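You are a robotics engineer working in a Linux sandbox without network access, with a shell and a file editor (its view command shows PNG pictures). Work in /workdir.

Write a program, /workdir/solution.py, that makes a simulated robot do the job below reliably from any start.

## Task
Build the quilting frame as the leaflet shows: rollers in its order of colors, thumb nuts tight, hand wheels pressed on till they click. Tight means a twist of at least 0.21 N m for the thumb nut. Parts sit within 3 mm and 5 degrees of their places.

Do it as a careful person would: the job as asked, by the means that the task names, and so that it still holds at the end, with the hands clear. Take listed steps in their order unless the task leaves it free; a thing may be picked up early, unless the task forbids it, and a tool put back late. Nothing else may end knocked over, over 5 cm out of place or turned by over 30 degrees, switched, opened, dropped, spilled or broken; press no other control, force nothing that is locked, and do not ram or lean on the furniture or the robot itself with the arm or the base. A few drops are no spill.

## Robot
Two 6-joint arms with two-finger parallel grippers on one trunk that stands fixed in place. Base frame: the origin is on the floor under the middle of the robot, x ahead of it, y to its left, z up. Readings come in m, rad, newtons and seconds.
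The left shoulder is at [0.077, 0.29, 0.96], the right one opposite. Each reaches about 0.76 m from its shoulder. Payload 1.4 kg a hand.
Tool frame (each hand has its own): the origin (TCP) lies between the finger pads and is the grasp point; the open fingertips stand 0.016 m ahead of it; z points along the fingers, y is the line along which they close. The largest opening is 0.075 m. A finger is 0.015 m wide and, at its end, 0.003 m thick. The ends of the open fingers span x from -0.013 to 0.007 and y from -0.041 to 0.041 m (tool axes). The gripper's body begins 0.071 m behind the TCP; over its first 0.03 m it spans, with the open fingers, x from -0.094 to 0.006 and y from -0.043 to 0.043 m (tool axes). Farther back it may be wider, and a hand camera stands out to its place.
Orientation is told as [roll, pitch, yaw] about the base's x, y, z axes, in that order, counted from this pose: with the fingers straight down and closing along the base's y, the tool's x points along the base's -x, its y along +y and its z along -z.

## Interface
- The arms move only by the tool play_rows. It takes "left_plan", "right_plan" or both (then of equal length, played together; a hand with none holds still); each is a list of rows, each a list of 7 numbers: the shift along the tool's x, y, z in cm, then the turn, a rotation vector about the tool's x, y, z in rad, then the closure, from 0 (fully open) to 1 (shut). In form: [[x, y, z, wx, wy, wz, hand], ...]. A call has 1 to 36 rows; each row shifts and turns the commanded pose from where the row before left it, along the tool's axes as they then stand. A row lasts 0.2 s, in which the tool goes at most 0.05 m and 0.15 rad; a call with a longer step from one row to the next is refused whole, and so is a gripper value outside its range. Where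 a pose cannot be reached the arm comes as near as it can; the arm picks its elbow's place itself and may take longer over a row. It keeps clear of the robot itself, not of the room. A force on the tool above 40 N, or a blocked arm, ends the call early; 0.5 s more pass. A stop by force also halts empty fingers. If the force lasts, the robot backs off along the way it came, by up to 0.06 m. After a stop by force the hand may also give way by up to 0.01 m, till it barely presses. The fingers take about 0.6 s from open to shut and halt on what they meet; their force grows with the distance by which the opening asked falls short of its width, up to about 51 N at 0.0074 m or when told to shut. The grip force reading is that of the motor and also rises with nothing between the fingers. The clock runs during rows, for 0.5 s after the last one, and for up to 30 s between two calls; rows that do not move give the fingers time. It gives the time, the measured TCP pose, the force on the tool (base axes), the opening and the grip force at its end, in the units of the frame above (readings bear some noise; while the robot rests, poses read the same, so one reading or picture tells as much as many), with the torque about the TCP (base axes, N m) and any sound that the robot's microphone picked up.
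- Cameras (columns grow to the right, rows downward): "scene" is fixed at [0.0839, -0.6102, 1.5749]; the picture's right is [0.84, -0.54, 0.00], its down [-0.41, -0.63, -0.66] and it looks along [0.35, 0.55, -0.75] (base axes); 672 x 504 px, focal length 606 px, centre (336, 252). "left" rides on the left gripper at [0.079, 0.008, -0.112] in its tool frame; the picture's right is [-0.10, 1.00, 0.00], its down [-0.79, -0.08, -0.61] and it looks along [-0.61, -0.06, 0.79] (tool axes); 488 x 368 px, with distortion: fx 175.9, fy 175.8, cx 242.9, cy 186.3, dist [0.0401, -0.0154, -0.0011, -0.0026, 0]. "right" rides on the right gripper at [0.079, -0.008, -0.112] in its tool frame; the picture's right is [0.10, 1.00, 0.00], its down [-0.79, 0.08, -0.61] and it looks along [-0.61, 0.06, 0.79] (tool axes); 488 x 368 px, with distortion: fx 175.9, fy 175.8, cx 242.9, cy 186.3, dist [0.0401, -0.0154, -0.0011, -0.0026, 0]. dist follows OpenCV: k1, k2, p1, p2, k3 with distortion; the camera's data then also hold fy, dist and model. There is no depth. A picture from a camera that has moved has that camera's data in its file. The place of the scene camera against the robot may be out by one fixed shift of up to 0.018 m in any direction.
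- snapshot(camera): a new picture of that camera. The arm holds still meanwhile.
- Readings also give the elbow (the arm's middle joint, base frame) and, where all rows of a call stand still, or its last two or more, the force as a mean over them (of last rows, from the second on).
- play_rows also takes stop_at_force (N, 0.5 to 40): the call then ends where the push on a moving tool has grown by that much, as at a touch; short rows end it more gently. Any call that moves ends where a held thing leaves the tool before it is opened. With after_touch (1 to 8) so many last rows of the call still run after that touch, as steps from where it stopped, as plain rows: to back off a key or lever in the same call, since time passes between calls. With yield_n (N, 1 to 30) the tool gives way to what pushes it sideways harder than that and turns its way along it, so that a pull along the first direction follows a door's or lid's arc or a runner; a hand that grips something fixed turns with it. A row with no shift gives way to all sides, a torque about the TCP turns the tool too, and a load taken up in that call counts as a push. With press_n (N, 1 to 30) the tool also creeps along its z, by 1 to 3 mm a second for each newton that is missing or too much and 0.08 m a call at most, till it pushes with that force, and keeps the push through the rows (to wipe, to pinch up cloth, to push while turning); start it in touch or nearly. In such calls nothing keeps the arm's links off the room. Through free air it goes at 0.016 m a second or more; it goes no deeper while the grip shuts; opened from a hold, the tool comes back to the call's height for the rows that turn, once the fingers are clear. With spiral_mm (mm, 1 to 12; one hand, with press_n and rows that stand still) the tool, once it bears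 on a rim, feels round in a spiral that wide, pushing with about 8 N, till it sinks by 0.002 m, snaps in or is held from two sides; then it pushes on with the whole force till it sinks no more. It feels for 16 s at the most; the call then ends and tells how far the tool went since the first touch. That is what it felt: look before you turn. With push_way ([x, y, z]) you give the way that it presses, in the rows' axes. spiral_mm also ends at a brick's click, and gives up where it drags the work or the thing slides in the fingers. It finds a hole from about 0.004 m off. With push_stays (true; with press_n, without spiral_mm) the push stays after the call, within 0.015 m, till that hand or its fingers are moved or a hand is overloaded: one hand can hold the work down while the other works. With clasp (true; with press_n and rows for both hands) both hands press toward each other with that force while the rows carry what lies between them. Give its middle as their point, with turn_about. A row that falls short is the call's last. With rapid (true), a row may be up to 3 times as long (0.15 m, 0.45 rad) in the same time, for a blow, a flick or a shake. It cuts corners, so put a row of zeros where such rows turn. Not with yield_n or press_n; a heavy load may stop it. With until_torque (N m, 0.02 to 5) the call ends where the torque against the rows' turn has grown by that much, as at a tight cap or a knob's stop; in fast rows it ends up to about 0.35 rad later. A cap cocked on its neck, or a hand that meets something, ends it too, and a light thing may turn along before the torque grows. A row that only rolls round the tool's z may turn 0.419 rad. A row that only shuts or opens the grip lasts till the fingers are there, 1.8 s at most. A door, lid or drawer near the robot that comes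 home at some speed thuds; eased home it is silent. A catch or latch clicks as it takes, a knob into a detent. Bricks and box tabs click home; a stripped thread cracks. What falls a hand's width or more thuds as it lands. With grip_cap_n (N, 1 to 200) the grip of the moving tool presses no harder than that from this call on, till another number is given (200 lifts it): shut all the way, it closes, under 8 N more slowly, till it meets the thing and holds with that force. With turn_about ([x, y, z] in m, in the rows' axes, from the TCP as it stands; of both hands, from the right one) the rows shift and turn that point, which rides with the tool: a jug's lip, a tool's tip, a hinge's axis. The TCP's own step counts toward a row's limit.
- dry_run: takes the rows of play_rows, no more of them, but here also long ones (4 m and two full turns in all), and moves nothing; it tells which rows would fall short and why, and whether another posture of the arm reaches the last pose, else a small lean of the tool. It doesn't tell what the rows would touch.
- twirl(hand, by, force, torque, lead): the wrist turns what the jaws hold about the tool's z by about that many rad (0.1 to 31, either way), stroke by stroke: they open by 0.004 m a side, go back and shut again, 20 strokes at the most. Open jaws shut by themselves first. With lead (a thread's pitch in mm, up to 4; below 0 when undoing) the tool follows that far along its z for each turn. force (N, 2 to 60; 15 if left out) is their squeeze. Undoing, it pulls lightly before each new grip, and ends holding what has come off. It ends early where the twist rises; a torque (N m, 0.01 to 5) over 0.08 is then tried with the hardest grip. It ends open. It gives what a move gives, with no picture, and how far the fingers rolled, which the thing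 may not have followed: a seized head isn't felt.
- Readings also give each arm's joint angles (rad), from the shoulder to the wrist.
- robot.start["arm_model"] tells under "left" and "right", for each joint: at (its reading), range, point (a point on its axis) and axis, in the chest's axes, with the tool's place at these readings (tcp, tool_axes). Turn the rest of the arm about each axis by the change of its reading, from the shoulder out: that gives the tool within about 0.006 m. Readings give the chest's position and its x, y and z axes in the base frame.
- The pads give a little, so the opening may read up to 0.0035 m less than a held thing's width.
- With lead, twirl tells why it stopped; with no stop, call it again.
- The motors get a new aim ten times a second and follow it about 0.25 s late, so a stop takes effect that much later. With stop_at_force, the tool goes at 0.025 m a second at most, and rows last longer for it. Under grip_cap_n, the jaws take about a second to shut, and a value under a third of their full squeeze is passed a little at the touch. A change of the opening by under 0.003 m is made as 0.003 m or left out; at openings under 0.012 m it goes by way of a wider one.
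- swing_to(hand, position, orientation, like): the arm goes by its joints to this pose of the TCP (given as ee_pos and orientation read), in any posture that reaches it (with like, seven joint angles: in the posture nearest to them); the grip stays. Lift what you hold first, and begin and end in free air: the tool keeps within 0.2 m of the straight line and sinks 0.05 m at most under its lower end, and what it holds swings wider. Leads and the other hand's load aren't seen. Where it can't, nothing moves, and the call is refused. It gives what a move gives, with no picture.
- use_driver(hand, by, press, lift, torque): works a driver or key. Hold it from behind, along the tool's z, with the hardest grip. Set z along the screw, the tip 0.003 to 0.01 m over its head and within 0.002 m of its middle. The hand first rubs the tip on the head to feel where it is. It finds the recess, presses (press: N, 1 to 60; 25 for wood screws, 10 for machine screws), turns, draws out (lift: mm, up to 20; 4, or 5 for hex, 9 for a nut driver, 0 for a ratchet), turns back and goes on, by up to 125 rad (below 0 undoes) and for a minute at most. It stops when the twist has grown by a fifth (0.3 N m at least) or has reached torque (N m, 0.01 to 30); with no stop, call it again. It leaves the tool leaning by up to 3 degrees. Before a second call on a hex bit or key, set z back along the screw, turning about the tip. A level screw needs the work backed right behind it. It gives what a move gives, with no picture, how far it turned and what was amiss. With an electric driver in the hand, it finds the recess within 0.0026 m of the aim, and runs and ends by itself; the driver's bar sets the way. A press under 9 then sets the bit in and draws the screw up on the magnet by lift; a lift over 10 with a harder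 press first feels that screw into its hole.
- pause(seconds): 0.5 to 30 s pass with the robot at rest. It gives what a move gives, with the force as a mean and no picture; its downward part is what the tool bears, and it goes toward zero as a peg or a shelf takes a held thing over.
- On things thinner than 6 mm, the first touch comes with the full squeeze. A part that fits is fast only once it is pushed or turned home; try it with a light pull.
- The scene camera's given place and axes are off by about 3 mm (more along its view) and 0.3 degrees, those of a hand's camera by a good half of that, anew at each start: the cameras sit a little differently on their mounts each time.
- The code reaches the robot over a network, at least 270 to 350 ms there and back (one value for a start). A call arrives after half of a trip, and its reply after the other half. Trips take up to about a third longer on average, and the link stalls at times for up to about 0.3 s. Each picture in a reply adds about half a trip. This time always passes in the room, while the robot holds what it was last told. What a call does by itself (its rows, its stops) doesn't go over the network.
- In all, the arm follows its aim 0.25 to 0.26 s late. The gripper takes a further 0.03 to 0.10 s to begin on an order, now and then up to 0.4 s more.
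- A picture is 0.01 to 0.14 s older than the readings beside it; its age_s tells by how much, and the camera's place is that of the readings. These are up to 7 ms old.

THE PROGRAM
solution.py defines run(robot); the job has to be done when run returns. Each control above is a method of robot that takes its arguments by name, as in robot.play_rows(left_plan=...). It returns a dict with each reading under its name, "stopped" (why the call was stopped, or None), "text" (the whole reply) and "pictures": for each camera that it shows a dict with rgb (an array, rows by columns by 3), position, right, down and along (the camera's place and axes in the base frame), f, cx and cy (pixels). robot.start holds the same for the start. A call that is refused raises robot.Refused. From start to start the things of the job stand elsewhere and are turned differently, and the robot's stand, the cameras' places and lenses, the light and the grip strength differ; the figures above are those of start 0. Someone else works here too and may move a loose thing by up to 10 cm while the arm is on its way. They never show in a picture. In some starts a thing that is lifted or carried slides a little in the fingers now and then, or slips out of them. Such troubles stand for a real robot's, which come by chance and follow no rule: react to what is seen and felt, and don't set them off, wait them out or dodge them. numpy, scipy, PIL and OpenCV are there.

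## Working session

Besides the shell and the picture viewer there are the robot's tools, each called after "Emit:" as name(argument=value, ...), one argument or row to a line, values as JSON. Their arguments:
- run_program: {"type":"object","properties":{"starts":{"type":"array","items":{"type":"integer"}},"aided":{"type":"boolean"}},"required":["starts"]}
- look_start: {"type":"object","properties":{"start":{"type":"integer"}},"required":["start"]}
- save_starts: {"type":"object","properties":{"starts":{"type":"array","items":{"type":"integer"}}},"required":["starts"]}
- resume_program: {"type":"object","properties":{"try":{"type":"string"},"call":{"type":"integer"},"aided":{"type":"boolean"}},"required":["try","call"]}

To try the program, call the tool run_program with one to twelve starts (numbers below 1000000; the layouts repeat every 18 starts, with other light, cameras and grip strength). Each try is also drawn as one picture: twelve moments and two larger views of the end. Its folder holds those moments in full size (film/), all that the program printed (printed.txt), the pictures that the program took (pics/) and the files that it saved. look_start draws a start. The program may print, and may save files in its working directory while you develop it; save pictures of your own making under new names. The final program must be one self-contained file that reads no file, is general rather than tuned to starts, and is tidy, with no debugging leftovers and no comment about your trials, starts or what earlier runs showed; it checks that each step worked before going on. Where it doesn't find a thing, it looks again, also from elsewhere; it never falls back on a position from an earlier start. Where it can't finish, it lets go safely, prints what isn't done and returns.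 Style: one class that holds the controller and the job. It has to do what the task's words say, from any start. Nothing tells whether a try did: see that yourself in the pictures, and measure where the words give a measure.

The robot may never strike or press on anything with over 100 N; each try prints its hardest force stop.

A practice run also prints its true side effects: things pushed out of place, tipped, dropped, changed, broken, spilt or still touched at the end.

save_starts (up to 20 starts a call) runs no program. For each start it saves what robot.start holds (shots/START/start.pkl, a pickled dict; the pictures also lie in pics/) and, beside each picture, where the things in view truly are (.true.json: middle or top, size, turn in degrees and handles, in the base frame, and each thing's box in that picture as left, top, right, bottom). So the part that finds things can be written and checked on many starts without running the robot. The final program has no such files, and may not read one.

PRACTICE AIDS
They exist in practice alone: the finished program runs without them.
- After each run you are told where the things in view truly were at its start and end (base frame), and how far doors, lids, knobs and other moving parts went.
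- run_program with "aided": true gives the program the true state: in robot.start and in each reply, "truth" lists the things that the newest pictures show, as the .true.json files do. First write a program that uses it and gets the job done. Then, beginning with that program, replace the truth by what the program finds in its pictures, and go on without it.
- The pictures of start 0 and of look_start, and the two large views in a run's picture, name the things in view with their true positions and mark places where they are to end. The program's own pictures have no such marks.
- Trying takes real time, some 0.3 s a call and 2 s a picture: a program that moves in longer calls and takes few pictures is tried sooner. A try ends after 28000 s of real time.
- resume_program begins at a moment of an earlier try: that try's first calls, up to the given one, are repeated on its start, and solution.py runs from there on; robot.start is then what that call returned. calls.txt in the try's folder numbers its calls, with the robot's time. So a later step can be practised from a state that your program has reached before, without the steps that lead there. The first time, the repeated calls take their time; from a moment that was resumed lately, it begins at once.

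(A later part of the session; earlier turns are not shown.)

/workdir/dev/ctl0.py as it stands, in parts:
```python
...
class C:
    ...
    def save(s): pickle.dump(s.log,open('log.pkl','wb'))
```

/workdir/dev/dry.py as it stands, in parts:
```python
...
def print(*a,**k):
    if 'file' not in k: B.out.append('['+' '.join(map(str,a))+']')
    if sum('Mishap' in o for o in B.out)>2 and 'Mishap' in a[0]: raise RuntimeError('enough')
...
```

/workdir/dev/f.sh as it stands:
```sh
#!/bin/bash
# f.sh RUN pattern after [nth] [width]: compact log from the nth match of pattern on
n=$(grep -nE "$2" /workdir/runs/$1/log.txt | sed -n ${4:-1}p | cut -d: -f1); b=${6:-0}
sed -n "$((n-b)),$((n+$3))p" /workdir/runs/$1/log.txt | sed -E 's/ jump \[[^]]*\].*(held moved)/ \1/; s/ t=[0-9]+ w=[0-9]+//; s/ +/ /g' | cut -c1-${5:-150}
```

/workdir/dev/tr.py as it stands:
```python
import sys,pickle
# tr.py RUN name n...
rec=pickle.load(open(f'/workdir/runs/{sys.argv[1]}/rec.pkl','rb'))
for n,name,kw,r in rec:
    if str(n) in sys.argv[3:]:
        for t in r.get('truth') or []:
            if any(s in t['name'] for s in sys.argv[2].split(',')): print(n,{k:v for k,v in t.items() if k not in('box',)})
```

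Emit:
run_program(
  starts=[110,113,118,121,122,125,119,109,115,112,114,124],
  aided=true,
)

```text
start 110: the program ran to its end; ended at 2986 s after 1217 calls; force stops 0; side effects: none; picture: runs/034_start110/film.png
truly, at the start (base frame, m): frame base middle [0.559, -0.009, 0.792], turned -92.0 degrees; side cheek middle [0.54, -0.191, 0.767], turned -85.0 degrees; cap rail middle [0.597, -0.315, 0.747], turned -90.0 degrees; side cheek middle [0.56, -0.246, 0.767], turned -90.0 degrees; cap rail middle [0.543, -0.366, 0.747], turned -88.0 degrees; orange roller middle [0.563, 0.167, 0.76], turned -90.0 degrees; white roller middle [0.563, 0.271, 0.76], turned -90.0 degrees; blue roller middle [0.563, 0.219, 0.76], turned -90.0 degrees; washer middle [0.442, 0.421, 0.756], turned -8.0 degrees; washer middle [0.496, 0.413, 0.756], turned -8.0 degrees; washer middle [0.549, 0.406, 0.756], turned -8.0 degrees; washer middle [0.603, 0.398, 0.756], turned -8.0 degrees; hand wheel middle [0.422, 0.341, 0.749], turned 3.0 degrees; hand wheel middle [0.546, 0.338, 0.749], turned -5.0 degrees; hand wheel middle [0.737, 0.354, 0.749], turned -27.0 degrees; thumb nut middle [0.448, -0.42, 0.748], turned 3.0 degrees
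truly, at the end (base frame, m): frame base middle [0.562, -0.007, 0.792], turned -92.0 degrees; side cheek middle [0.56, -0.106, 0.785], turned -92.0 degrees; cap rail middle [0.565, 0.093, 0.82], turned -91.0 degrees; side cheek middle [0.567, 0.094, 0.785], turned -92.0 degrees; cap rail middle [0.558, -0.107, 0.82], turned -92.0 degrees; orange roller middle [0.505, -0.011, 0.806], turned -2.0 degrees; white roller middle [0.563, -0.012, 0.806], turned -2.0 degrees; blue roller middle [0.621, -0.015, 0.806], turned -2.0 degrees; washer middle [0.466, -0.103, 0.828], turned -49.0 degrees; washer middle [0.659, 0.09, 0.828], turned -33.0 degrees; washer middle [0.652, -0.109, 0.828], turned -56.0 degrees; washer middle [0.473, 0.096, 0.828], turned -42.0 degrees; hand wheel middle [0.559, -0.126, 0.806], turned 178.0 degrees; hand wheel middle [0.617, -0.128, 0.806], turned 178.0 degrees; hand wheel middle [0.5, -0.125, 0.806], turned 178.0 degrees; thumb nut middle [0.466, -0.103, 0.837], turned 55.0 degrees
Mishap: the right hand did not get through: stopped in row 7 (right hand): the held thing left the tool; the commanded pose is now the measured one.
The nut catches on its way in.
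Mishap: the nut is no longer in its place.
The nut catches on its way in.
The wheel catches on its way in.
The quilting frame is built.

start 113: the program ran to its end; ended at 2967 s after 1219 calls; force stops 0; side effects: none; picture: runs/034_start113/film.png
truly, at the start (base frame, m): frame base middle [0.555, -0.01, 0.792], turned -89.0 degrees; side cheek middle [0.505, -0.174, 0.767], turned -91.0 degrees; cap rail middle [0.485, -0.292, 0.747], turned -82.0 degrees; side cheek middle [0.557, -0.227, 0.767], turned -97.0 degrees; cap rail middle [0.589, -0.362, 0.747], turned -97.0 degrees; orange roller middle [0.523, 0.174, 0.76], turned -87.0 degrees; white roller middle [0.518, 0.278, 0.76], turned -87.0 degrees; blue roller middle [0.52, 0.226, 0.76], turned -87.0 degrees; washer middle [0.513, 0.403, 0.756], turned 7.0 degrees; washer middle [0.567, 0.409, 0.756], turned 7.0 degrees; washer middle [0.621, 0.416, 0.756], turned 7.0 degrees; washer middle [0.674, 0.422, 0.756], turned 7.0 degrees; hand wheel middle [0.451, 0.374, 0.749], turned 12.0 degrees; hand wheel middle [0.532, 0.343, 0.749], turned -10.0 degrees; hand wheel middle [0.706, 0.32, 0.749], turned 15.0 degrees; thumb nut middle [0.409, -0.393, 0.748], turned -7.0 degrees
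truly, at the end (base frame, m): frame base middle [0.559, -0.009, 0.792], turned -89.0 degrees; side cheek middle [0.561, -0.108, 0.785], turned -89.0 degrees; cap rail middle [0.56, -0.109, 0.82], turned -89.0 degrees; side cheek middle [0.558, 0.09, 0.785], turned -89.0 degrees; cap rail middle [0.557, 0.09, 0.82], turned -89.0 degrees; orange roller middle [0.502, -0.017, 0.806], turned 1.0 degrees; white roller middle [0.56, -0.016, 0.806], turned -179.0 degrees; blue roller middle [0.617, -0.015, 0.806], turned 1.0 degrees; washer middle [0.469, -0.11, 0.828], turned -2.0 degrees; washer middle [0.465, 0.089, 0.828], turned -22.0 degrees; hand wheel middle [0.561, -0.13, 0.806], turned -179.0 degrees; hand wheel middle [0.619, -0.129, 0.806], turned 154.0 degrees; hand wheel middle [0.503, -0.131, 0.806], turned 1.0 degrees; thumb nut middle [0.654, -0.108, 0.837], turned 2.0 degrees; thumb nut middle [0.651, 0.092, 0.837], turned 25.0 degrees; thumb nut middle [0.468, -0.111, 0.837], turned 17.0 degrees
The washer catches on its way in.
The washer catches on its way in.
The washer catches on its way in.
The nut catches on its way in.
The quilting frame is built.

start 118: the program ran to its end; ended at 2897 s after 1238 calls; force stops 0; side effects: none; picture: runs/034_start118/film.png
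truly, at the start (base frame, m): frame base middle [0.54, -0.018, 0.792], turned -93.0 degrees; side cheek middle [0.529, -0.201, 0.767], turned -94.0 degrees; cap rail middle [0.529, -0.321, 0.747], turned -89.0 degrees; side cheek middle [0.555, -0.257, 0.767], turned -85.0 degrees; cap rail middle [0.579, -0.37, 0.747], turned -91.0 degrees; orange roller middle [0.549, 0.166, 0.76], turned -86.0 degrees; white roller middle [0.541, 0.27, 0.76], turned -86.0 degrees; blue roller middle [0.545, 0.218, 0.76], turned -86.0 degrees; washer middle [0.526, 0.415, 0.756], turned 0.0 degrees; washer middle [0.58, 0.415, 0.756], turned 0.0 degrees; washer middle [0.634, 0.415, 0.756], turned 0.0 degrees; washer middle [0.688, 0.416, 0.756], turned 0.0 degrees; hand wheel middle [0.431, 0.375, 0.749], turned -16.0 degrees; hand wheel middle [0.519, 0.349, 0.749], turned 23.0 degrees; hand wheel middle [0.722, 0.333, 0.749], turned 35.0 degrees; thumb nut middle [0.429, -0.419, 0.748], turned 18.0 degrees
truly, at the end (base frame, m): frame base middle [0.542, -0.017, 0.792], turned -93.0 degrees; side cheek middle [0.549, 0.082, 0.785], turned -93.0 degrees; cap rail middle [0.535, -0.117, 0.82], turned -93.0 degrees; side cheek middle [0.536, -0.116, 0.785], turned -93.0 degrees; cap rail middle [0.548, 0.082, 0.82], turned -93.0 degrees; orange roller middle [0.485, -0.02, 0.806], turned -4.0 degrees; white roller middle [0.542, -0.024, 0.806], turned 176.0 degrees; blue roller middle [0.6, -0.027, 0.806], turned -4.0 degrees; washer middle [0.456, 0.088, 0.828], turned -35.0 degrees; washer middle [0.444, -0.111, 0.828], turned -40.0 degrees; washer middle [0.641, 0.077, 0.828], turned -30.0 degrees; hand wheel middle [0.477, -0.134, 0.806], turned 176.0 degrees; hand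 wheel middle [0.535, -0.137, 0.806], turned -4.0 degrees; hand wheel middle [0.593, -0.141, 0.806], turned -4.0 degrees; thumb nut middle [0.444, -0.111, 0.837], turned 44.0 degrees; thumb nut middle [0.455, 0.089, 0.837], turned 42.0 degrees
The cheek catches on its way in.
The cheek catches on its way in.
The washer catches on its way in.
The nut catches on its way in.
The quilting frame is built.

start 121: the program ran to its end; ended at 3031 s after 1260 calls; force stops 0; side effects: none; picture: runs/034_start121/film.png
truly, at the start (base frame, m): frame base middle [0.534, -0.014, 0.792], turned -95.0 degrees; side cheek middle [0.545, -0.179, 0.767], turned -89.0 degrees; cap rail middle [0.58, -0.316, 0.747], turned -91.0 degrees; side cheek middle [0.504, -0.24, 0.767], turned -87.0 degrees; cap rail middle [0.519, -0.367, 0.747], turned -92.0 degrees; orange roller middle [0.558, 0.177, 0.76], turned -93.0 degrees; white roller middle [0.564, 0.28, 0.76], turned -93.0 degrees; blue roller middle [0.561, 0.229, 0.76], turned -93.0 degrees; washer middle [0.446, 0.46, 0.756], turned -15.0 degrees; washer middle [0.499, 0.446, 0.756], turned -15.0 degrees; washer middle [0.551, 0.432, 0.756], turned -15.0 degrees; washer middle [0.603, 0.419, 0.756], turned -15.0 degrees; hand wheel middle [0.447, 0.352, 0.749], turned -23.0 degrees; hand wheel middle [0.564, 0.35, 0.749], turned 5.0 degrees; hand wheel middle [0.674, 0.352, 0.749], turned 15.0 degrees; thumb nut middle [0.422, -0.42, 0.748], turned -18.0 degrees
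truly, at the end (base frame, m): frame base middle [0.533, -0.012, 0.792], turned -95.0 degrees; side cheek middle [0.524, -0.11, 0.785], turned -95.0 degrees; cap rail middle [0.54, 0.087, 0.82], turned -95.0 degrees; side cheek middle [0.541, 0.088, 0.785], turned -95.0 degrees; cap rail middle [0.523, -0.111, 0.82], turned -95.0 degrees; orange roller middle [0.475, -0.013, 0.806], turned -5.0 degrees; white roller middle [0.532, -0.018, 0.806], turned -5.0 degrees; blue roller middle [0.59, -0.024, 0.806], turned -5.0 degrees; washer middle [0.449, 0.095, 0.828], turned -2.0 degrees; washer middle [0.634, 0.079, 0.828], turned -38.0 degrees; hand wheel middle [0.465, -0.127, 0.806], turned 175.0 degrees; hand wheel middle [0.581, -0.137, 0.806], turned -5.0 degrees; hand wheel middle [0.522, -0.132, 0.806], turned 175.0 degrees; thumb nut middle [0.617, -0.12, 0.837], turned 0.0 degrees; thumb nut middle [0.449, 0.096, 0.837], turned 38.0 degrees; thumb nut middle [0.634, 0.08, 0.837], turned 59.0 degrees
The washer catches on its way in.
The washer catches on its way in.
The washer catches on its way in.
Mishap: the nut is no longer in its place.
The wheel catches on its way in.
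The quilting frame is built.

start 122: the program ran to its end; ended at 3293 s after 1338 calls; force stops 0; side effects: none; picture: runs/034_start122/film.png
truly, at the start (base frame, m): frame base middle [0.56, -0.015, 0.792], turned -90.0 degrees; side cheek middle [0.539, -0.2, 0.767], turned -85.0 degrees; cap rail middle [0.515, -0.29, 0.747], turned -89.0 degrees; side cheek middle [0.56, -0.246, 0.767], turned -90.0 degrees; cap rail middle [0.581, -0.333, 0.747], turned -89.0 degrees; orange roller middle [0.552, 0.169, 0.76], turned -86.0 degrees; white roller middle [0.545, 0.273, 0.76], turned -86.0 degrees; blue roller middle [0.548, 0.221, 0.76], turned -86.0 degrees; washer middle [0.48, 0.458, 0.756], turned -13.0 degrees; washer middle [0.532, 0.446, 0.756], turned -13.0 degrees; washer middle [0.585, 0.433, 0.756], turned -13.0 degrees; washer middle [0.637, 0.421, 0.756], turned -13.0 degrees; hand wheel middle [0.446, 0.348, 0.749], turned 7.0 degrees; hand wheel middle [0.498, 0.352, 0.749], turned -6.0 degrees; hand wheel middle [0.62, 0.352, 0.749], turned 25.0 degrees; thumb nut middle [0.421, -0.397, 0.748], turned -10.0 degrees
truly, at the end (base frame, m): frame base middle [0.562, -0.015, 0.792], turned -91.0 degrees; side cheek middle [0.564, 0.085, 0.785], turned 90.0 degrees; cap rail middle [0.562, 0.084, 0.82], turned -90.0 degrees; side cheek middle [0.561, -0.115, 0.785], turned -91.0 degrees; cap rail middle [0.56, -0.116, 0.82], turned -91.0 degrees; orange roller middle [0.504, -0.021, 0.806], turned -1.0 degrees; white roller middle [0.562, -0.022, 0.806], turned 179.0 degrees; blue roller middle [0.62, -0.022, 0.806], turned -1.0 degrees; washer middle [0.471, 0.085, 0.828], turned -5.0 degrees; hand wheel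 middle [0.503, -0.135, 0.806], turned 179.0 degrees; hand wheel middle [0.56, -0.135, 0.806], turned 179.0 degrees; hand wheel middle [0.618, -0.136, 0.806], turned 178.0 degrees; thumb nut middle [0.468, -0.114, 0.837], turned 30.0 degrees; thumb nut middle [0.47, 0.086, 0.837], turned 4.0 degrees; thumb nut middle [0.654, -0.116, 0.837], turned 36.0 degrees; thumb nut middle [0.656, 0.084, 0.837], turned 30.0 degrees
Mishap: the rail is no longer in its place.
The washer catches on its way in.
The washer catches on its way in.
The quilting frame is built.

start 125: the program ran to its end; ended at 2881 s after 1207 calls; force stops 0; side effects: none; picture: runs/034_start125/film.png
truly, at the start (base frame, m): frame base middle [0.551, -0.014, 0.792], turned -94.0 degrees; side cheek middle [0.529, -0.198, 0.767], turned -95.0 degrees; cap rail middle [0.539, -0.298, 0.747], turned -93.0 degrees; side cheek middle [0.56, -0.252, 0.767], turned -89.0 degrees; cap rail middle [0.527, -0.372, 0.747], turned -91.0 degrees; orange roller middle [0.575, 0.17, 0.76], turned -88.0 degrees; white roller middle [0.572, 0.274, 0.76], turned -88.0 degrees; blue roller middle [0.573, 0.222, 0.76], turned -88.0 degrees; washer middle [0.41, 0.436, 0.756], turned -1.0 degrees; washer middle [0.464, 0.435, 0.756], turned -1.0 degrees; washer middle [0.518, 0.434, 0.756], turned -1.0 degrees; washer middle [0.572, 0.433, 0.756], turned -1.0 degrees; hand wheel middle [0.411, 0.314, 0.749], turned 24.0 degrees; hand wheel middle [0.525, 0.337, 0.749], turned -15.0 degrees; hand wheel middle [0.646, 0.374, 0.749], turned -14.0 degrees; thumb nut middle [0.47, -0.425, 0.748], turned 5.0 degrees
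truly, at the end (base frame, m): frame base middle [0.553, -0.017, 0.792], turned -95.0 degrees; side cheek middle [0.564, 0.082, 0.785], turned -95.0 degrees; cap rail middle [0.542, -0.117, 0.82], turned -96.0 degrees; side cheek middle [0.543, -0.117, 0.785], turned -96.0 degrees; cap rail middle [0.561, 0.082, 0.82], turned -95.0 degrees; orange roller middle [0.495, -0.018, 0.806], turned -6.0 degrees; white roller middle [0.553, -0.024, 0.806], turned 174.0 degrees; blue roller middle [0.61, -0.029, 0.806], turned -6.0 degrees; washer middle [0.451, -0.108, 0.828], turned -103.0 degrees; washer middle [0.469, 0.091, 0.828], turned 8.0 degrees; hand wheel middle [0.541, -0.137, 0.806], turned 174.0 degrees; hand wheel middle [0.598, -0.142, 0.806], turned 174.0 degrees; hand wheel middle [0.484, -0.131, 0.806], turned 174.0 degrees; thumb nut middle [0.655, 0.074, 0.837], turned 45.0 degrees; thumb nut middle [0.636, -0.125, 0.837], turned -7.0 degrees; thumb nut middle [0.47, 0.092, 0.837], turned 51.0 degrees
The washer catches on its way in.
The nut catches on its way in.
Mishap: the wheel has moved.
The wheel catches on its way in.
The wheel catches on its way in.
The quilting frame is built.

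start 119: the program ran to its end; ended at 2607 s after 1064 calls; force stops 0; side effects: none; picture: runs/034_start119/film.png
truly, at the start (base frame, m): frame base middle [0.379, -0.393, 0.792], turned -138.0 degrees; side cheek middle [0.269, -0.525, 0.767], turned -136.0 degrees; cap rail middle [0.157, -0.585, 0.747], turned -132.0 degrees; side cheek middle [0.197, -0.536, 0.767], turned -143.0 degrees; cap rail middle [0.088, -0.604, 0.747], turned -135.0 degrees; orange roller middle [0.504, -0.259, 0.76], turned -137.0 degrees; white roller middle [0.58, -0.187, 0.76], turned -137.0 degrees; blue roller middle [0.542, -0.223, 0.76], turned -137.0 degrees; hand wheel middle [0.572, -0.079, 0.749], turned -73.0 degrees; hand wheel middle [0.751, -0.231, 0.749], turned -11.0 degrees; hand wheel middle [0.706, -0.29, 0.749], turned -73.0 degrees; thumb nut middle [0.024, -0.612, 0.748], turned -22.0 degrees; thumb nut middle [0.049, -0.667, 0.748], turned -42.0 degrees; thumb nut middle [0.262, -0.706, 0.748], turned -41.0 degrees; thumb nut middle [0.271, -0.784, 0.748], turned -80.0 degrees; scrap bowl middle [0.587, 0.262, 1.08], turned -45.0 degrees
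truly, at the end (base frame, m): frame base middle [0.338, -0.401, 0.792], turned -118.0 degrees; side cheek middle [0.292, -0.489, 0.785], turned -118.0 degrees; cap rail middle [0.386, -0.312, 0.82], turned -117.0 degrees; side cheek middle [0.386, -0.312, 0.785], turned -118.0 degrees; cap rail middle [0.291, -0.489, 0.82], turned -118.0 degrees; orange roller middle [0.285, -0.379, 0.806], turned -28.0 degrees; white roller middle [0.336, -0.406, 0.806], turned -28.0 degrees; blue roller middle [0.387, -0.433, 0.806], turned -28.0 degrees; washer middle [0.303, -0.269, 0.828], turned -35.0 degrees; washer middle [0.467, -0.356, 0.828], turned -22.0 degrees; hand wheel middle [0.334, -0.533, 0.806], turned 152.0 degrees; hand wheel middle [0.231, -0.479, 0.806], turned -28.0 degrees; hand wheel middle [0.283, -0.507, 0.806], turned 151.0 degrees; thumb nut middle [0.302, -0.269, 0.837], turned 55.0 degrees; thumb nut middle [0.467, -0.355, 0.837], turned 35.0 degrees; thumb nut middle [0.374, -0.532, 0.837], turned -23.0 degrees
Mishap: the left arm finds no free way.
The washer catches on its way in.
The nut catches on its way in.
The wheel catches on its way in.
The wheel catches on its way in.
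The wheel catches on its way in.
The wheel catches on its way in.
The wheel catches on its way in.
Mishap: the wheel does not go in.
The quilting frame is built.

start 109: the program ran to its end; ended at 2923 s after 1238 calls; force stops 0; side effects: none; picture: runs/034_start109/film.png
truly, at the start (base frame, m): frame base middle [0.542, -0.01, 0.792], turned -93.0 degrees; side cheek middle [0.496, -0.189, 0.767], turned -89.0 degrees; cap rail middle [0.538, -0.312, 0.747], turned -87.0 degrees; side cheek middle [0.56, -0.253, 0.767], turned -86.0 degrees; cap rail middle [0.593, -0.366, 0.747], turned -86.0 degrees; orange roller middle [0.563, 0.167, 0.76], turned -90.0 degrees; white roller middle [0.563, 0.271, 0.76], turned -90.0 degrees; blue roller middle [0.563, 0.219, 0.76], turned -90.0 degrees; washer middle [0.431, 0.463, 0.756], turned -6.0 degrees; washer middle [0.484, 0.457, 0.756], turned -6.0 degrees; washer middle [0.538, 0.451, 0.756], turned -6.0 degrees; washer middle [0.592, 0.445, 0.756], turned -6.0 degrees; hand wheel middle [0.467, 0.345, 0.749], turned -3.0 degrees; hand wheel middle [0.552, 0.38, 0.749], turned 14.0 degrees; hand wheel middle [0.705, 0.339, 0.749], turned 6.0 degrees; thumb nut middle [0.428, -0.396, 0.748], turned -2.0 degrees
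truly, at the end (base frame, m): frame base middle [0.541, -0.011, 0.792], turned -93.0 degrees; side cheek middle [0.546, 0.088, 0.785], turned -93.0 degrees; cap rail middle [0.546, 0.089, 0.82], turned -93.0 degrees; side cheek middle [0.535, -0.11, 0.785], turned -93.0 degrees; cap rail middle [0.534, -0.112, 0.82], turned -93.0 degrees; orange roller middle [0.483, -0.014, 0.806], turned -3.0 degrees; white roller middle [0.54, -0.017, 0.806], turned 177.0 degrees; blue roller middle [0.598, -0.021, 0.806], turned -3.0 degrees; washer middle [0.454, 0.094, 0.828], turned 1.0 degrees; washer middle [0.639, 0.083, 0.828], turned -46.0 degrees; hand wheel middle [0.476, -0.128, 0.806], turned -3.0 degrees; hand wheel middle [0.592, -0.135, 0.806], turned -3.0 degrees; hand wheel middle [0.534, -0.131, 0.806], turned -3.0 degrees; thumb nut middle [0.628, -0.117, 0.837], turned 19.0 degrees; thumb nut middle [0.64, 0.083, 0.837], turned 38.0 degrees; thumb nut middle [0.454, 0.094, 0.837], turned 28.0 degrees
The washer catches on its way in.
The washer catches on its way in.
The wheel catches on its way in.
The quilting frame is built.

start 115: the program ran to its end; ended at 3062 s after 1261 calls; force stops 0; side effects: none; picture: runs/034_start115/film.png
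truly, at the start (base frame, m): frame base middle [0.556, -0.021, 0.792], turned -89.0 degrees; side cheek middle [0.504, -0.186, 0.767], turned -94.0 degrees; cap rail middle [0.561, -0.311, 0.747], turned -91.0 degrees; side cheek middle [0.497, -0.243, 0.767], turned -83.0 degrees; cap rail middle [0.518, -0.351, 0.747], turned -90.0 degrees; orange roller middle [0.55, 0.153, 0.76], turned -94.0 degrees; white roller middle [0.557, 0.256, 0.76], turned -94.0 degrees; blue roller middle [0.553, 0.205, 0.76], turned -94.0 degrees; washer middle [0.525, 0.401, 0.756], turned 4.0 degrees; washer middle [0.579, 0.405, 0.756], turned 4.0 degrees; washer middle [0.633, 0.409, 0.756], turned 4.0 degrees; washer middle [0.687, 0.413, 0.756], turned 4.0 degrees; hand wheel middle [0.398, 0.314, 0.749], turned -6.0 degrees; hand wheel middle [0.494, 0.326, 0.749], turned -2.0 degrees; hand wheel middle [0.628, 0.323, 0.749], turned 10.0 degrees; thumb nut middle [0.448, -0.427, 0.748], turned 5.0 degrees
truly, at the end (base frame, m): frame base middle [0.558, -0.019, 0.792], turned -90.0 degrees; side cheek middle [0.558, -0.118, 0.785], turned -90.0 degrees; cap rail middle [0.557, 0.08, 0.82], turned -90.0 degrees; side cheek middle [0.558, 0.082, 0.785], turned -90.0 degrees; cap rail middle [0.558, -0.119, 0.82], turned -90.0 degrees; orange roller middle [0.501, -0.026, 0.806], turned 0.0 degrees; white roller middle [0.559, -0.025, 0.806], turned -180.0 degrees; blue roller middle [0.616, -0.025, 0.806], turned 0.0 degrees; washer middle [0.465, 0.081, 0.828], turned -33.0 degrees; washer middle [0.466, -0.12, 0.828], turned -20.0 degrees; hand wheel middle [0.501, -0.139, 0.806], turned -180.0 degrees; hand wheel middle [0.559, -0.139, 0.806], turned -178.0 degrees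; hand wheel middle [0.617, -0.139, 0.806], turned 0.0 degrees; thumb nut middle [0.652, -0.118, 0.837], turned 20.0 degrees; thumb nut middle [0.466, -0.119, 0.837], turned 26.0 degrees; thumb nut middle [0.465, 0.081, 0.837], turned 17.0 degrees
The rail catches on its way in.
The rail catches on its way in.
The washer catches on its way in.
Mishap: the nut is no longer in its place.
The quilting frame is built.

start 112: the program ran to its end; ended at 3166 s after 1269 calls; force stops 0; side effects: none; picture: runs/034_start112/film.png
truly, at the start (base frame, m): frame base middle [0.537, -0.014, 0.792], turned -97.0 degrees; side cheek middle [0.56, -0.19, 0.767], turned -90.0 degrees; cap rail middle [0.514, -0.3, 0.747], turned -99.0 degrees; side cheek middle [0.519, -0.236, 0.767], turned -90.0 degrees; cap rail middle [0.547, -0.361, 0.747], turned -86.0 degrees; orange roller middle [0.563, 0.167, 0.76], turned -90.0 degrees; white roller middle [0.563, 0.271, 0.76], turned -90.0 degrees; blue roller middle [0.563, 0.219, 0.76], turned -90.0 degrees; washer middle [0.485, 0.463, 0.756], turned -15.0 degrees; washer middle [0.537, 0.448, 0.756], turned -15.0 degrees; washer middle [0.589, 0.434, 0.756], turned -15.0 degrees; washer middle [0.641, 0.42, 0.756], turned -15.0 degrees; hand wheel middle [0.418, 0.356, 0.749], turned 4.0 degrees; hand wheel middle [0.524, 0.345, 0.749], turned 2.0 degrees; hand wheel middle [0.654, 0.346, 0.749], turned -7.0 degrees; thumb nut middle [0.441, -0.421, 0.748], turned 8.0 degrees
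truly, at the end (base frame, m): frame base middle [0.539, -0.016, 0.792], turned -98.0 degrees; side cheek middle [0.553, 0.084, 0.785], turned -98.0 degrees; cap rail middle [0.553, 0.084, 0.82], turned -98.0 degrees; side cheek middle [0.523, -0.114, 0.785], turned -98.0 degrees; cap rail middle [0.523, -0.115, 0.82], turned -98.0 degrees; orange roller middle [0.48, -0.013, 0.806], turned -8.0 degrees; white roller middle [0.537, -0.021, 0.806], turned -9.0 degrees; blue roller middle [0.595, -0.03, 0.806], turned -9.0 degrees; washer middle [0.433, -0.1, 0.828], turned -55.0 degrees; washer middle [0.462, 0.097, 0.828], turned -50.0 degrees; washer middle [0.645, 0.069, 0.828], turned -41.0 degrees; washer middle [0.616, -0.128, 0.828], turned -50.0 degrees; hand wheel middle [0.464, -0.125, 0.806], turned -8.0 degrees; hand wheel middle [0.52, -0.134, 0.806], turned -4.0 degrees; hand wheel middle [0.578, -0.142, 0.806], turned 171.0 degrees; thumb nut middle [0.616, -0.128, 0.837], turned 25.0 degrees
The washer catches on its way in.
Mishap: the nut is no longer in its place.
The wheel catches on its way in.
The quilting frame is built.

start 114: the program ran to its end; ended at 1395 s after 560 calls; force stops 0; side effects: none; picture: runs/034_start114/film.png
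truly, at the start (base frame, m): frame base middle [0.539, -0.027, 0.792], turned -95.0 degrees; side cheek middle [0.51, -0.189, 0.767], turned -89.0 degrees; cap rail middle [0.573, -0.314, 0.747], turned -90.0 degrees; side cheek middle [0.509, -0.252, 0.767], turned -82.0 degrees; cap rail middle [0.576, -0.355, 0.747], turned -91.0 degrees; orange roller middle [0.573, 0.173, 0.76], turned -92.0 degrees; white roller middle [0.577, 0.277, 0.76], turned -92.0 degrees; blue roller middle [0.575, 0.225, 0.76], turned -92.0 degrees; washer middle [0.446, 0.404, 0.756], turned 12.0 degrees; washer middle [0.498, 0.416, 0.756], turned 12.0 degrees; washer middle [0.551, 0.428, 0.756], turned 12.0 degrees; washer middle [0.604, 0.439, 0.756], turned 12.0 degrees; hand wheel middle [0.465, 0.34, 0.749], turned -3.0 degrees; hand wheel middle [0.545, 0.336, 0.749], turned -3.0 degrees; hand wheel middle [0.759, 0.214, 0.749], turned 10.0 degrees; thumb nut middle [0.42, -0.359, 0.748], turned 23.0 degrees
truly, at the end (base frame, m): frame base middle [0.484, -0.026, 0.792], turned -91.0 degrees; side cheek middle [0.485, 0.073, 0.785], turned -91.0 degrees; cap rail middle [0.483, -0.127, 0.82], turned -91.0 degrees; side cheek middle [0.482, -0.125, 0.785], turned -91.0 degrees; cap rail middle [0.484, 0.075, 0.82], turned -91.0 degrees; orange roller middle [0.426, -0.032, 0.806], turned -1.0 degrees; white roller middle [0.484, -0.033, 0.806], turned -1.0 degrees; blue roller middle [0.541, -0.033, 0.806], turned -1.0 degrees; washer middle [0.391, 0.075, 0.828], turned -38.0 degrees; washer middle [0.575, -0.127, 0.828], turned -27.0 degrees; washer middle [0.577, 0.073, 0.828], turned -27.0 degrees; washer middle [0.389, -0.125, 0.828], turned -11.0 degrees;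 hand wheel middle [0.465, 0.34, 0.749], turned -3.0 degrees; hand wheel middle [0.545, 0.336, 0.749], turned -3.0 degrees; hand wheel middle [0.759, 0.214, 0.749], turned 10.0 degrees; thumb nut middle [0.42, -0.359, 0.748], turned 23.0 degrees
The rail catches on its way in.
Mishap: the nut is no longer in its place.
Mishap: the nut is no longer in its place.
Mishap: the nut is no longer in its place.
Mishap: the nut is no longer in its place.
Mishap: the nut is no longer in its place.
Mishap: the nut is no longer in its place.
Mishap: the nut is no longer in its place.
Giving up: the nut is no longer in its place.
Not done: nut, nut, nut, nut, wheel, wheel, wheel.

start 124: the program ran to its end; ended at 3758 s after 1280 calls; force stops 0; side effects: none; picture: runs/034_start124/film.png
truly, at the start (base frame, m): frame base middle [0.556, -0.01, 0.792], turned -91.0 degrees; side cheek middle [0.543, -0.182, 0.767], turned -88.0 degrees; cap rail middle [0.555, -0.309, 0.747], turned -92.0 degrees; side cheek middle [0.566, -0.244, 0.767], turned -81.0 degrees; cap rail middle [0.55, -0.359, 0.747], turned -88.0 degrees; orange roller middle [0.572, 0.174, 0.76], turned -92.0 degrees; white roller middle [0.576, 0.278, 0.76], turned -92.0 degrees; blue roller middle [0.574, 0.226, 0.76], turned -92.0 degrees; washer middle [0.445, 0.455, 0.756], turned -12.0 degrees; washer middle [0.497, 0.444, 0.756], turned -12.0 degrees; washer middle [0.55, 0.432, 0.756], turned -12.0 degrees; washer middle [0.603, 0.421, 0.756], turned -12.0 degrees; hand wheel middle [0.416, 0.324, 0.749], turned -2.0 degrees; hand wheel middle [0.556, 0.35, 0.749], turned -28.0 degrees; hand wheel middle [0.65, 0.357, 0.749], turned -32.0 degrees; thumb nut middle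 [0.44, -0.421, 0.748], turned -17.0 degrees
truly, at the end (base frame, m): frame base middle [0.488, 0.013, 0.792], turned -92.0 degrees; side cheek middle [0.492, 0.114, 0.785], turned -92.0 degrees; cap rail middle [0.484, -0.086, 0.82], turned -92.0 degrees; side cheek middle [0.485, -0.086, 0.785], turned -92.0 degrees; cap rail middle [0.491, 0.113, 0.82], turned -92.0 degrees; orange roller middle [0.431, 0.009, 0.806], turned -2.0 degrees; white roller middle [0.488, 0.007, 0.806], turned 178.0 degrees; blue roller middle [0.546, 0.005, 0.806], turned -2.0 degrees; washer middle [0.392, -0.083, 0.828], turned -56.0 degrees; washer middle [0.399, 0.116, 0.828], turned -46.0 degrees; washer middle [0.585, 0.109, 0.828], turned -34.0 degrees; washer middle [0.577, -0.09, 0.828], turned -44.0 degrees; hand wheel middle [0.416, 0.324, 0.749], turned -2.0 degrees; hand wheel middle [0.556, 0.35, 0.749], turned -28.0 degrees; hand wheel middle [0.65, 0.357, 0.749], turned -32.0 degrees; thumb nut middle [0.399, 0.117, 0.837], turned 36.0 degrees
Mishap: no cheek is to be found.
Mishap: no nut is to be found.
Mishap: no nut is to be found.
Mishap: no nut is to be found.
Mishap: no nut is to be found.
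Mishap: no nut is to be found.
Mishap: no nut is to be found.
Mishap: no nut is to be found.
Giving up: no nut is to be found.
Not done: nut, wheel, wheel, wheel.
```

```bash
cd /workdir; dev/f.sh 034_start114 "TAKE nut" 44 1 200; python3 dev/tr.py 034_start114 nut 1 2 3 4 5 6 7 8 9 10 11 12 13 14 15 | sed 's/^[0-9]* //' | sort | uniq | cut -c1-150
```

```text
{'name': 'thumb nut', 'centre': [0.42, -0.359, 0.748], 'size': [0.028, 0.028, 0.017], 'yaw': 23.0, 'tilt': 0, 'foot_top_z': [0.74, 0.757]}sed: -e expression #1, char 5: invalid usage of line address 0
```

```bash
cd /workdir; grep -E "lost|FIND|CLOSELY|PRINT|TAKE|TABLE" runs/034_start124/log.txt | sed -E 's/ t=[0-9]+ w=[0-9]+//; s/ +/ /g' | cut -c1-170 | grep -vE "TAKE (orange|white|blue|washer|rail)" | head -50; python3 dev/tr.py 034_start124 nut 1 2 3 4 5 6 7 8 9 10 11 12 13 14 15 | sed 's/^[0-9]* //' | sort | uniq | cut -c1-150
```

```text
[1] TABLE 408 -0.5 0.3610000000000002
[16] TABLE 250 -0.5 0.3570000000000002
[33] TABLE 273 0.0 0.3590000000000002
[46] TABLE 283 0.0 0.3590000000000002
[46] lost ['leaflet', 'cheek', 'nut']
[46] TAKE cheek [ 0.544 -0.193 0.74 ] right merit 0.78 [-3.064 0. 38.571] w 20 tilt 50
PRINT Mishap: no cheek is to be found.
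[81] CHECKPOINT lost81
[131] CLOSELY cheek [ 0.566 -0.255 0.74 ] [-0.001 -0.002 1. ] 0.79 first 0.79 shown 578
[131] FIND cheek (array([ 0.566, -0.255, 0.74 ]), array([-0.001, -0.002, 1. ])) ['0.80/0.85', '0.78/0.83', '0.45/0.50', '0.41/0.47']
[131] CHECKPOINT lost131
[175] FIND nut lost ['0.02/0.22', '0.00/0.19']
[175] TAKE cheek [ 0.566 -0.255 0.74 ] right merit 0.79 [-1.368 0. 39.759] w 20 tilt 20
[573] TAKE nut [ 0.511 -0.446 0.74 ] right merit 1.00 [-7.66 0. 19.147] w 27 tilt 50
[740] TAKE nut [ 0.44 -0.432 0.74 ] right merit 1.00 [-3.42 0. 20.929] w 27 tilt 20
[842] TAKE nut [ 0.58 -0.421 0.74 ] right merit 1.00 [-4.226 0. 20.959] w 27 tilt 25
PRINT Mishap: no nut is to be found.
[1010] CHECKPOINT lost1010
[1054] FIND nut lost ['0.00/0.20', '0.00/0.20']
PRINT Mishap: no nut is to be found.
[1054] CHECKPOINT lost1054
[1099] FIND nut lost ['0.02/0.21', '0.01/0.19']
PRINT Mishap: no nut is to be found.
[1099] CHECKPOINT lost1099
[1144] FIND nut lost ['0.01/0.22', '0.00/0.21']
PRINT Mishap: no nut is to be found.
[1144] CHECKPOINT lost1144
[1189] FIND nut lost ['0.04/0.25', '0.00/0.20']
PRINT Mishap: no nut is to be found.
[1189] CHECKPOINT lost1189
[1234] FIND nut lost ['0.01/0.20', '0.00/0.19']
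PRINT Mishap: no nut is to be found.
[1234] CHECKPOINT lost1234
[1279] FIND nut lost ['0.02/0.24', '0.00/0.19']
PRINT Mishap: no nut is to be found.
PRINT Giving up: no nut is to be found.
PRINT Not done: nut, wheel, wheel, wheel.
{'name': 'thumb nut', 'centre': [0.44, -0.421, 0.748], 'size': [0.028, 0.028, 0.017], 'yaw': -17.0, 'tilt': 0, 'foot_top_z': [0.74, 0.757]}
{'name': 'thumb nut', 'centre': [0.511, -0.435, 0.748], 'size': [0.028, 0.028, 0.017], 'yaw': -4.0, 'tilt': 0, 'foot_top_z': [0.74, 0.757]}
{'name': 'thumb nut', 'centre': [0.579, -0.41, 0.748], 'size': [0.028, 0.028, 0.017], 'yaw': -1.0, 'tilt': 0, 'foot_top_z': [0.74, 0.757]}
```

```bash
cd /workdir; ls runs/034_start124/pics | head -30 | tr '\n' ' '; sed -n 1,12p runs/034_start124/log.txt | cut -c1-200; cat dev/ov.py; python3 - <<'E'
from PIL import Image
import glob
fs=sorted(glob.glob('runs/034_start124/pics/*.png'))
print(len(fs), fs[:8])
ims=[Image.open(f).convert('RGB') for f in fs[:6]]
W=Image.new('RGB',(672*2+0,504*2))
sc=[f for f in fs if 'scene' in f]; rt=[f for f in fs if 'right' in f]
W.paste(Image.open(sc[0]),(0,0)); W.paste(Image.open(sc[1]),(672,0))
W.paste(Image.open(rt[0]).rotate(180).resize((672,504)),(0,504)); W.paste(Image.open(rt[1]).rotate(180).resize((672,504)),(672,504))
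print(sc[:2],rt[:2]); W.save('v/a.png')
E
```

```text
000_left.json 000_left.png 000_right.json 000_right.png 000_scene.json 000_scene.png 001_scene.json 001_scene.png 005_right.json 005_right.png 007_right.json 007_right.png 010_right.json 010_right.png 015_left.json 015_left.png 017_left.json 017_left.png 020_left.json 020_left.png 021_scene.json 021_scene.png 025_right.json 025_right.png 028_right.json 028_right.png 031_right.json 031_right.png 036_left.json 036_left.png CK None
[1 t=0 w=6] TABLE 408 -0.5 0.3610000000000002
[16 t=37 w=56] look 11 left jump [ -0.565 -12.505  -4.387  -2.039  -1.619   0.37 ] ba7/499
[16 t=37 w=56] look 8 right jump [ 4.674 -3.462  1.458 -3.657  1.987 -0.337] ba9/454
[16 t=37 w=57] look 1 scene jump [0. 0. 0. 0. 0. 0.] ba5/346
[16 t=37 w=57] look 16 scene jump [ -6.91  -10.228   7.153   0.033  -0.147  -0.036] ba6/346
[16 t=37 w=58] look 6 right jump [ 0.987  1.416 -0.478  0.034  0.288  0.118] ba9/317
[16 t=37 w=58] look 13 left jump [-2.74   1.039  0.487 -0.224 -0.27   0.166] ba8/277
[16 t=37 w=58] look 4 right jump [ 2.035 -0.58   0.756  0.096 -0.045 -0.342] ba7/132
[16 t=37 w=58] look 15 left jump [ 0.213 -0.765  1.284 -0.27  -0.224 -0.055] ba6/27
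[16 t=37 w=95] look 8 right jump [ 2.934 -7.711  1.045 -3.64   1.964 -0.299] ba9/455 le0/159 or5/107 bl6/120 ch9/180 ra6/108 ra6/125
[16 t=37 w=97] look 1 scene jump [-11.273 -12.344   8.268  -0.022  -0.078  -0.183] ba6/253 le7/333 or8/84 bl8/50 ch5/174 ra10/156 ra10/144
import sys,cv2,glob,os,numpy as np
# ov.py DIR cols x0 y0 w h scale n... : crops of overlays ('p' prefix: raw picture); n may be RUN:n
d=sys.argv[1];cols,x,y,w,h=map(int,sys.argv[2:7]);s=float(sys.argv[7]);ims=[]
if os.path.exists('v/a.png'): os.remove('v/a.png')
for n in sys.argv[8:]:
    if ':' in n: d,n=n.split(':')
    if n[0]=='p': im=cv2.imread(f'runs/{d}/r{int(n[1:]):04d}.png');im=cv2.resize(im,None,fx=2,fy=2,interpolation=cv2.INTER_CUBIC)
    else: im=cv2.imread(f'runs/{d}/o{int(n):04d}.jpg')
    im=cv2.resize(im[y:y+h,x:x+w],(int(w*s),int(h*s)),interpolation=cv2.INTER_CUBIC);cv2.putText(im,n,(4,16),0,.55,(0,255,255),1);ims.append(im)
while len(ims)%cols: ims.append(ims[0]*0)
cv2.imwrite('v/a.png',np.vstack([np.hstack(ims[i:i+cols]) for i in range(0,len(ims),cols)]))
400 ['runs/034_start124/pics/000_left.png', 'runs/034_start124/pics/000_right.png', 'runs/034_start124/pics/000_scene.png', 'runs/034_start124/pics/001_scene.png', 'runs/034_start124/pics/005_right.png', 'runs/034_start124/pics/007_right.png', 'runs/034_start124/pics/010_right.png', 'runs/034_start124/pics/015_left.png']
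['runs/034_start124/pics/000_scene.png', 'runs/034_start124/pics/001_scene.png'] ['runs/034_start124/pics/000_right.png', 'runs/034_start124/pics/005_right.png']
```

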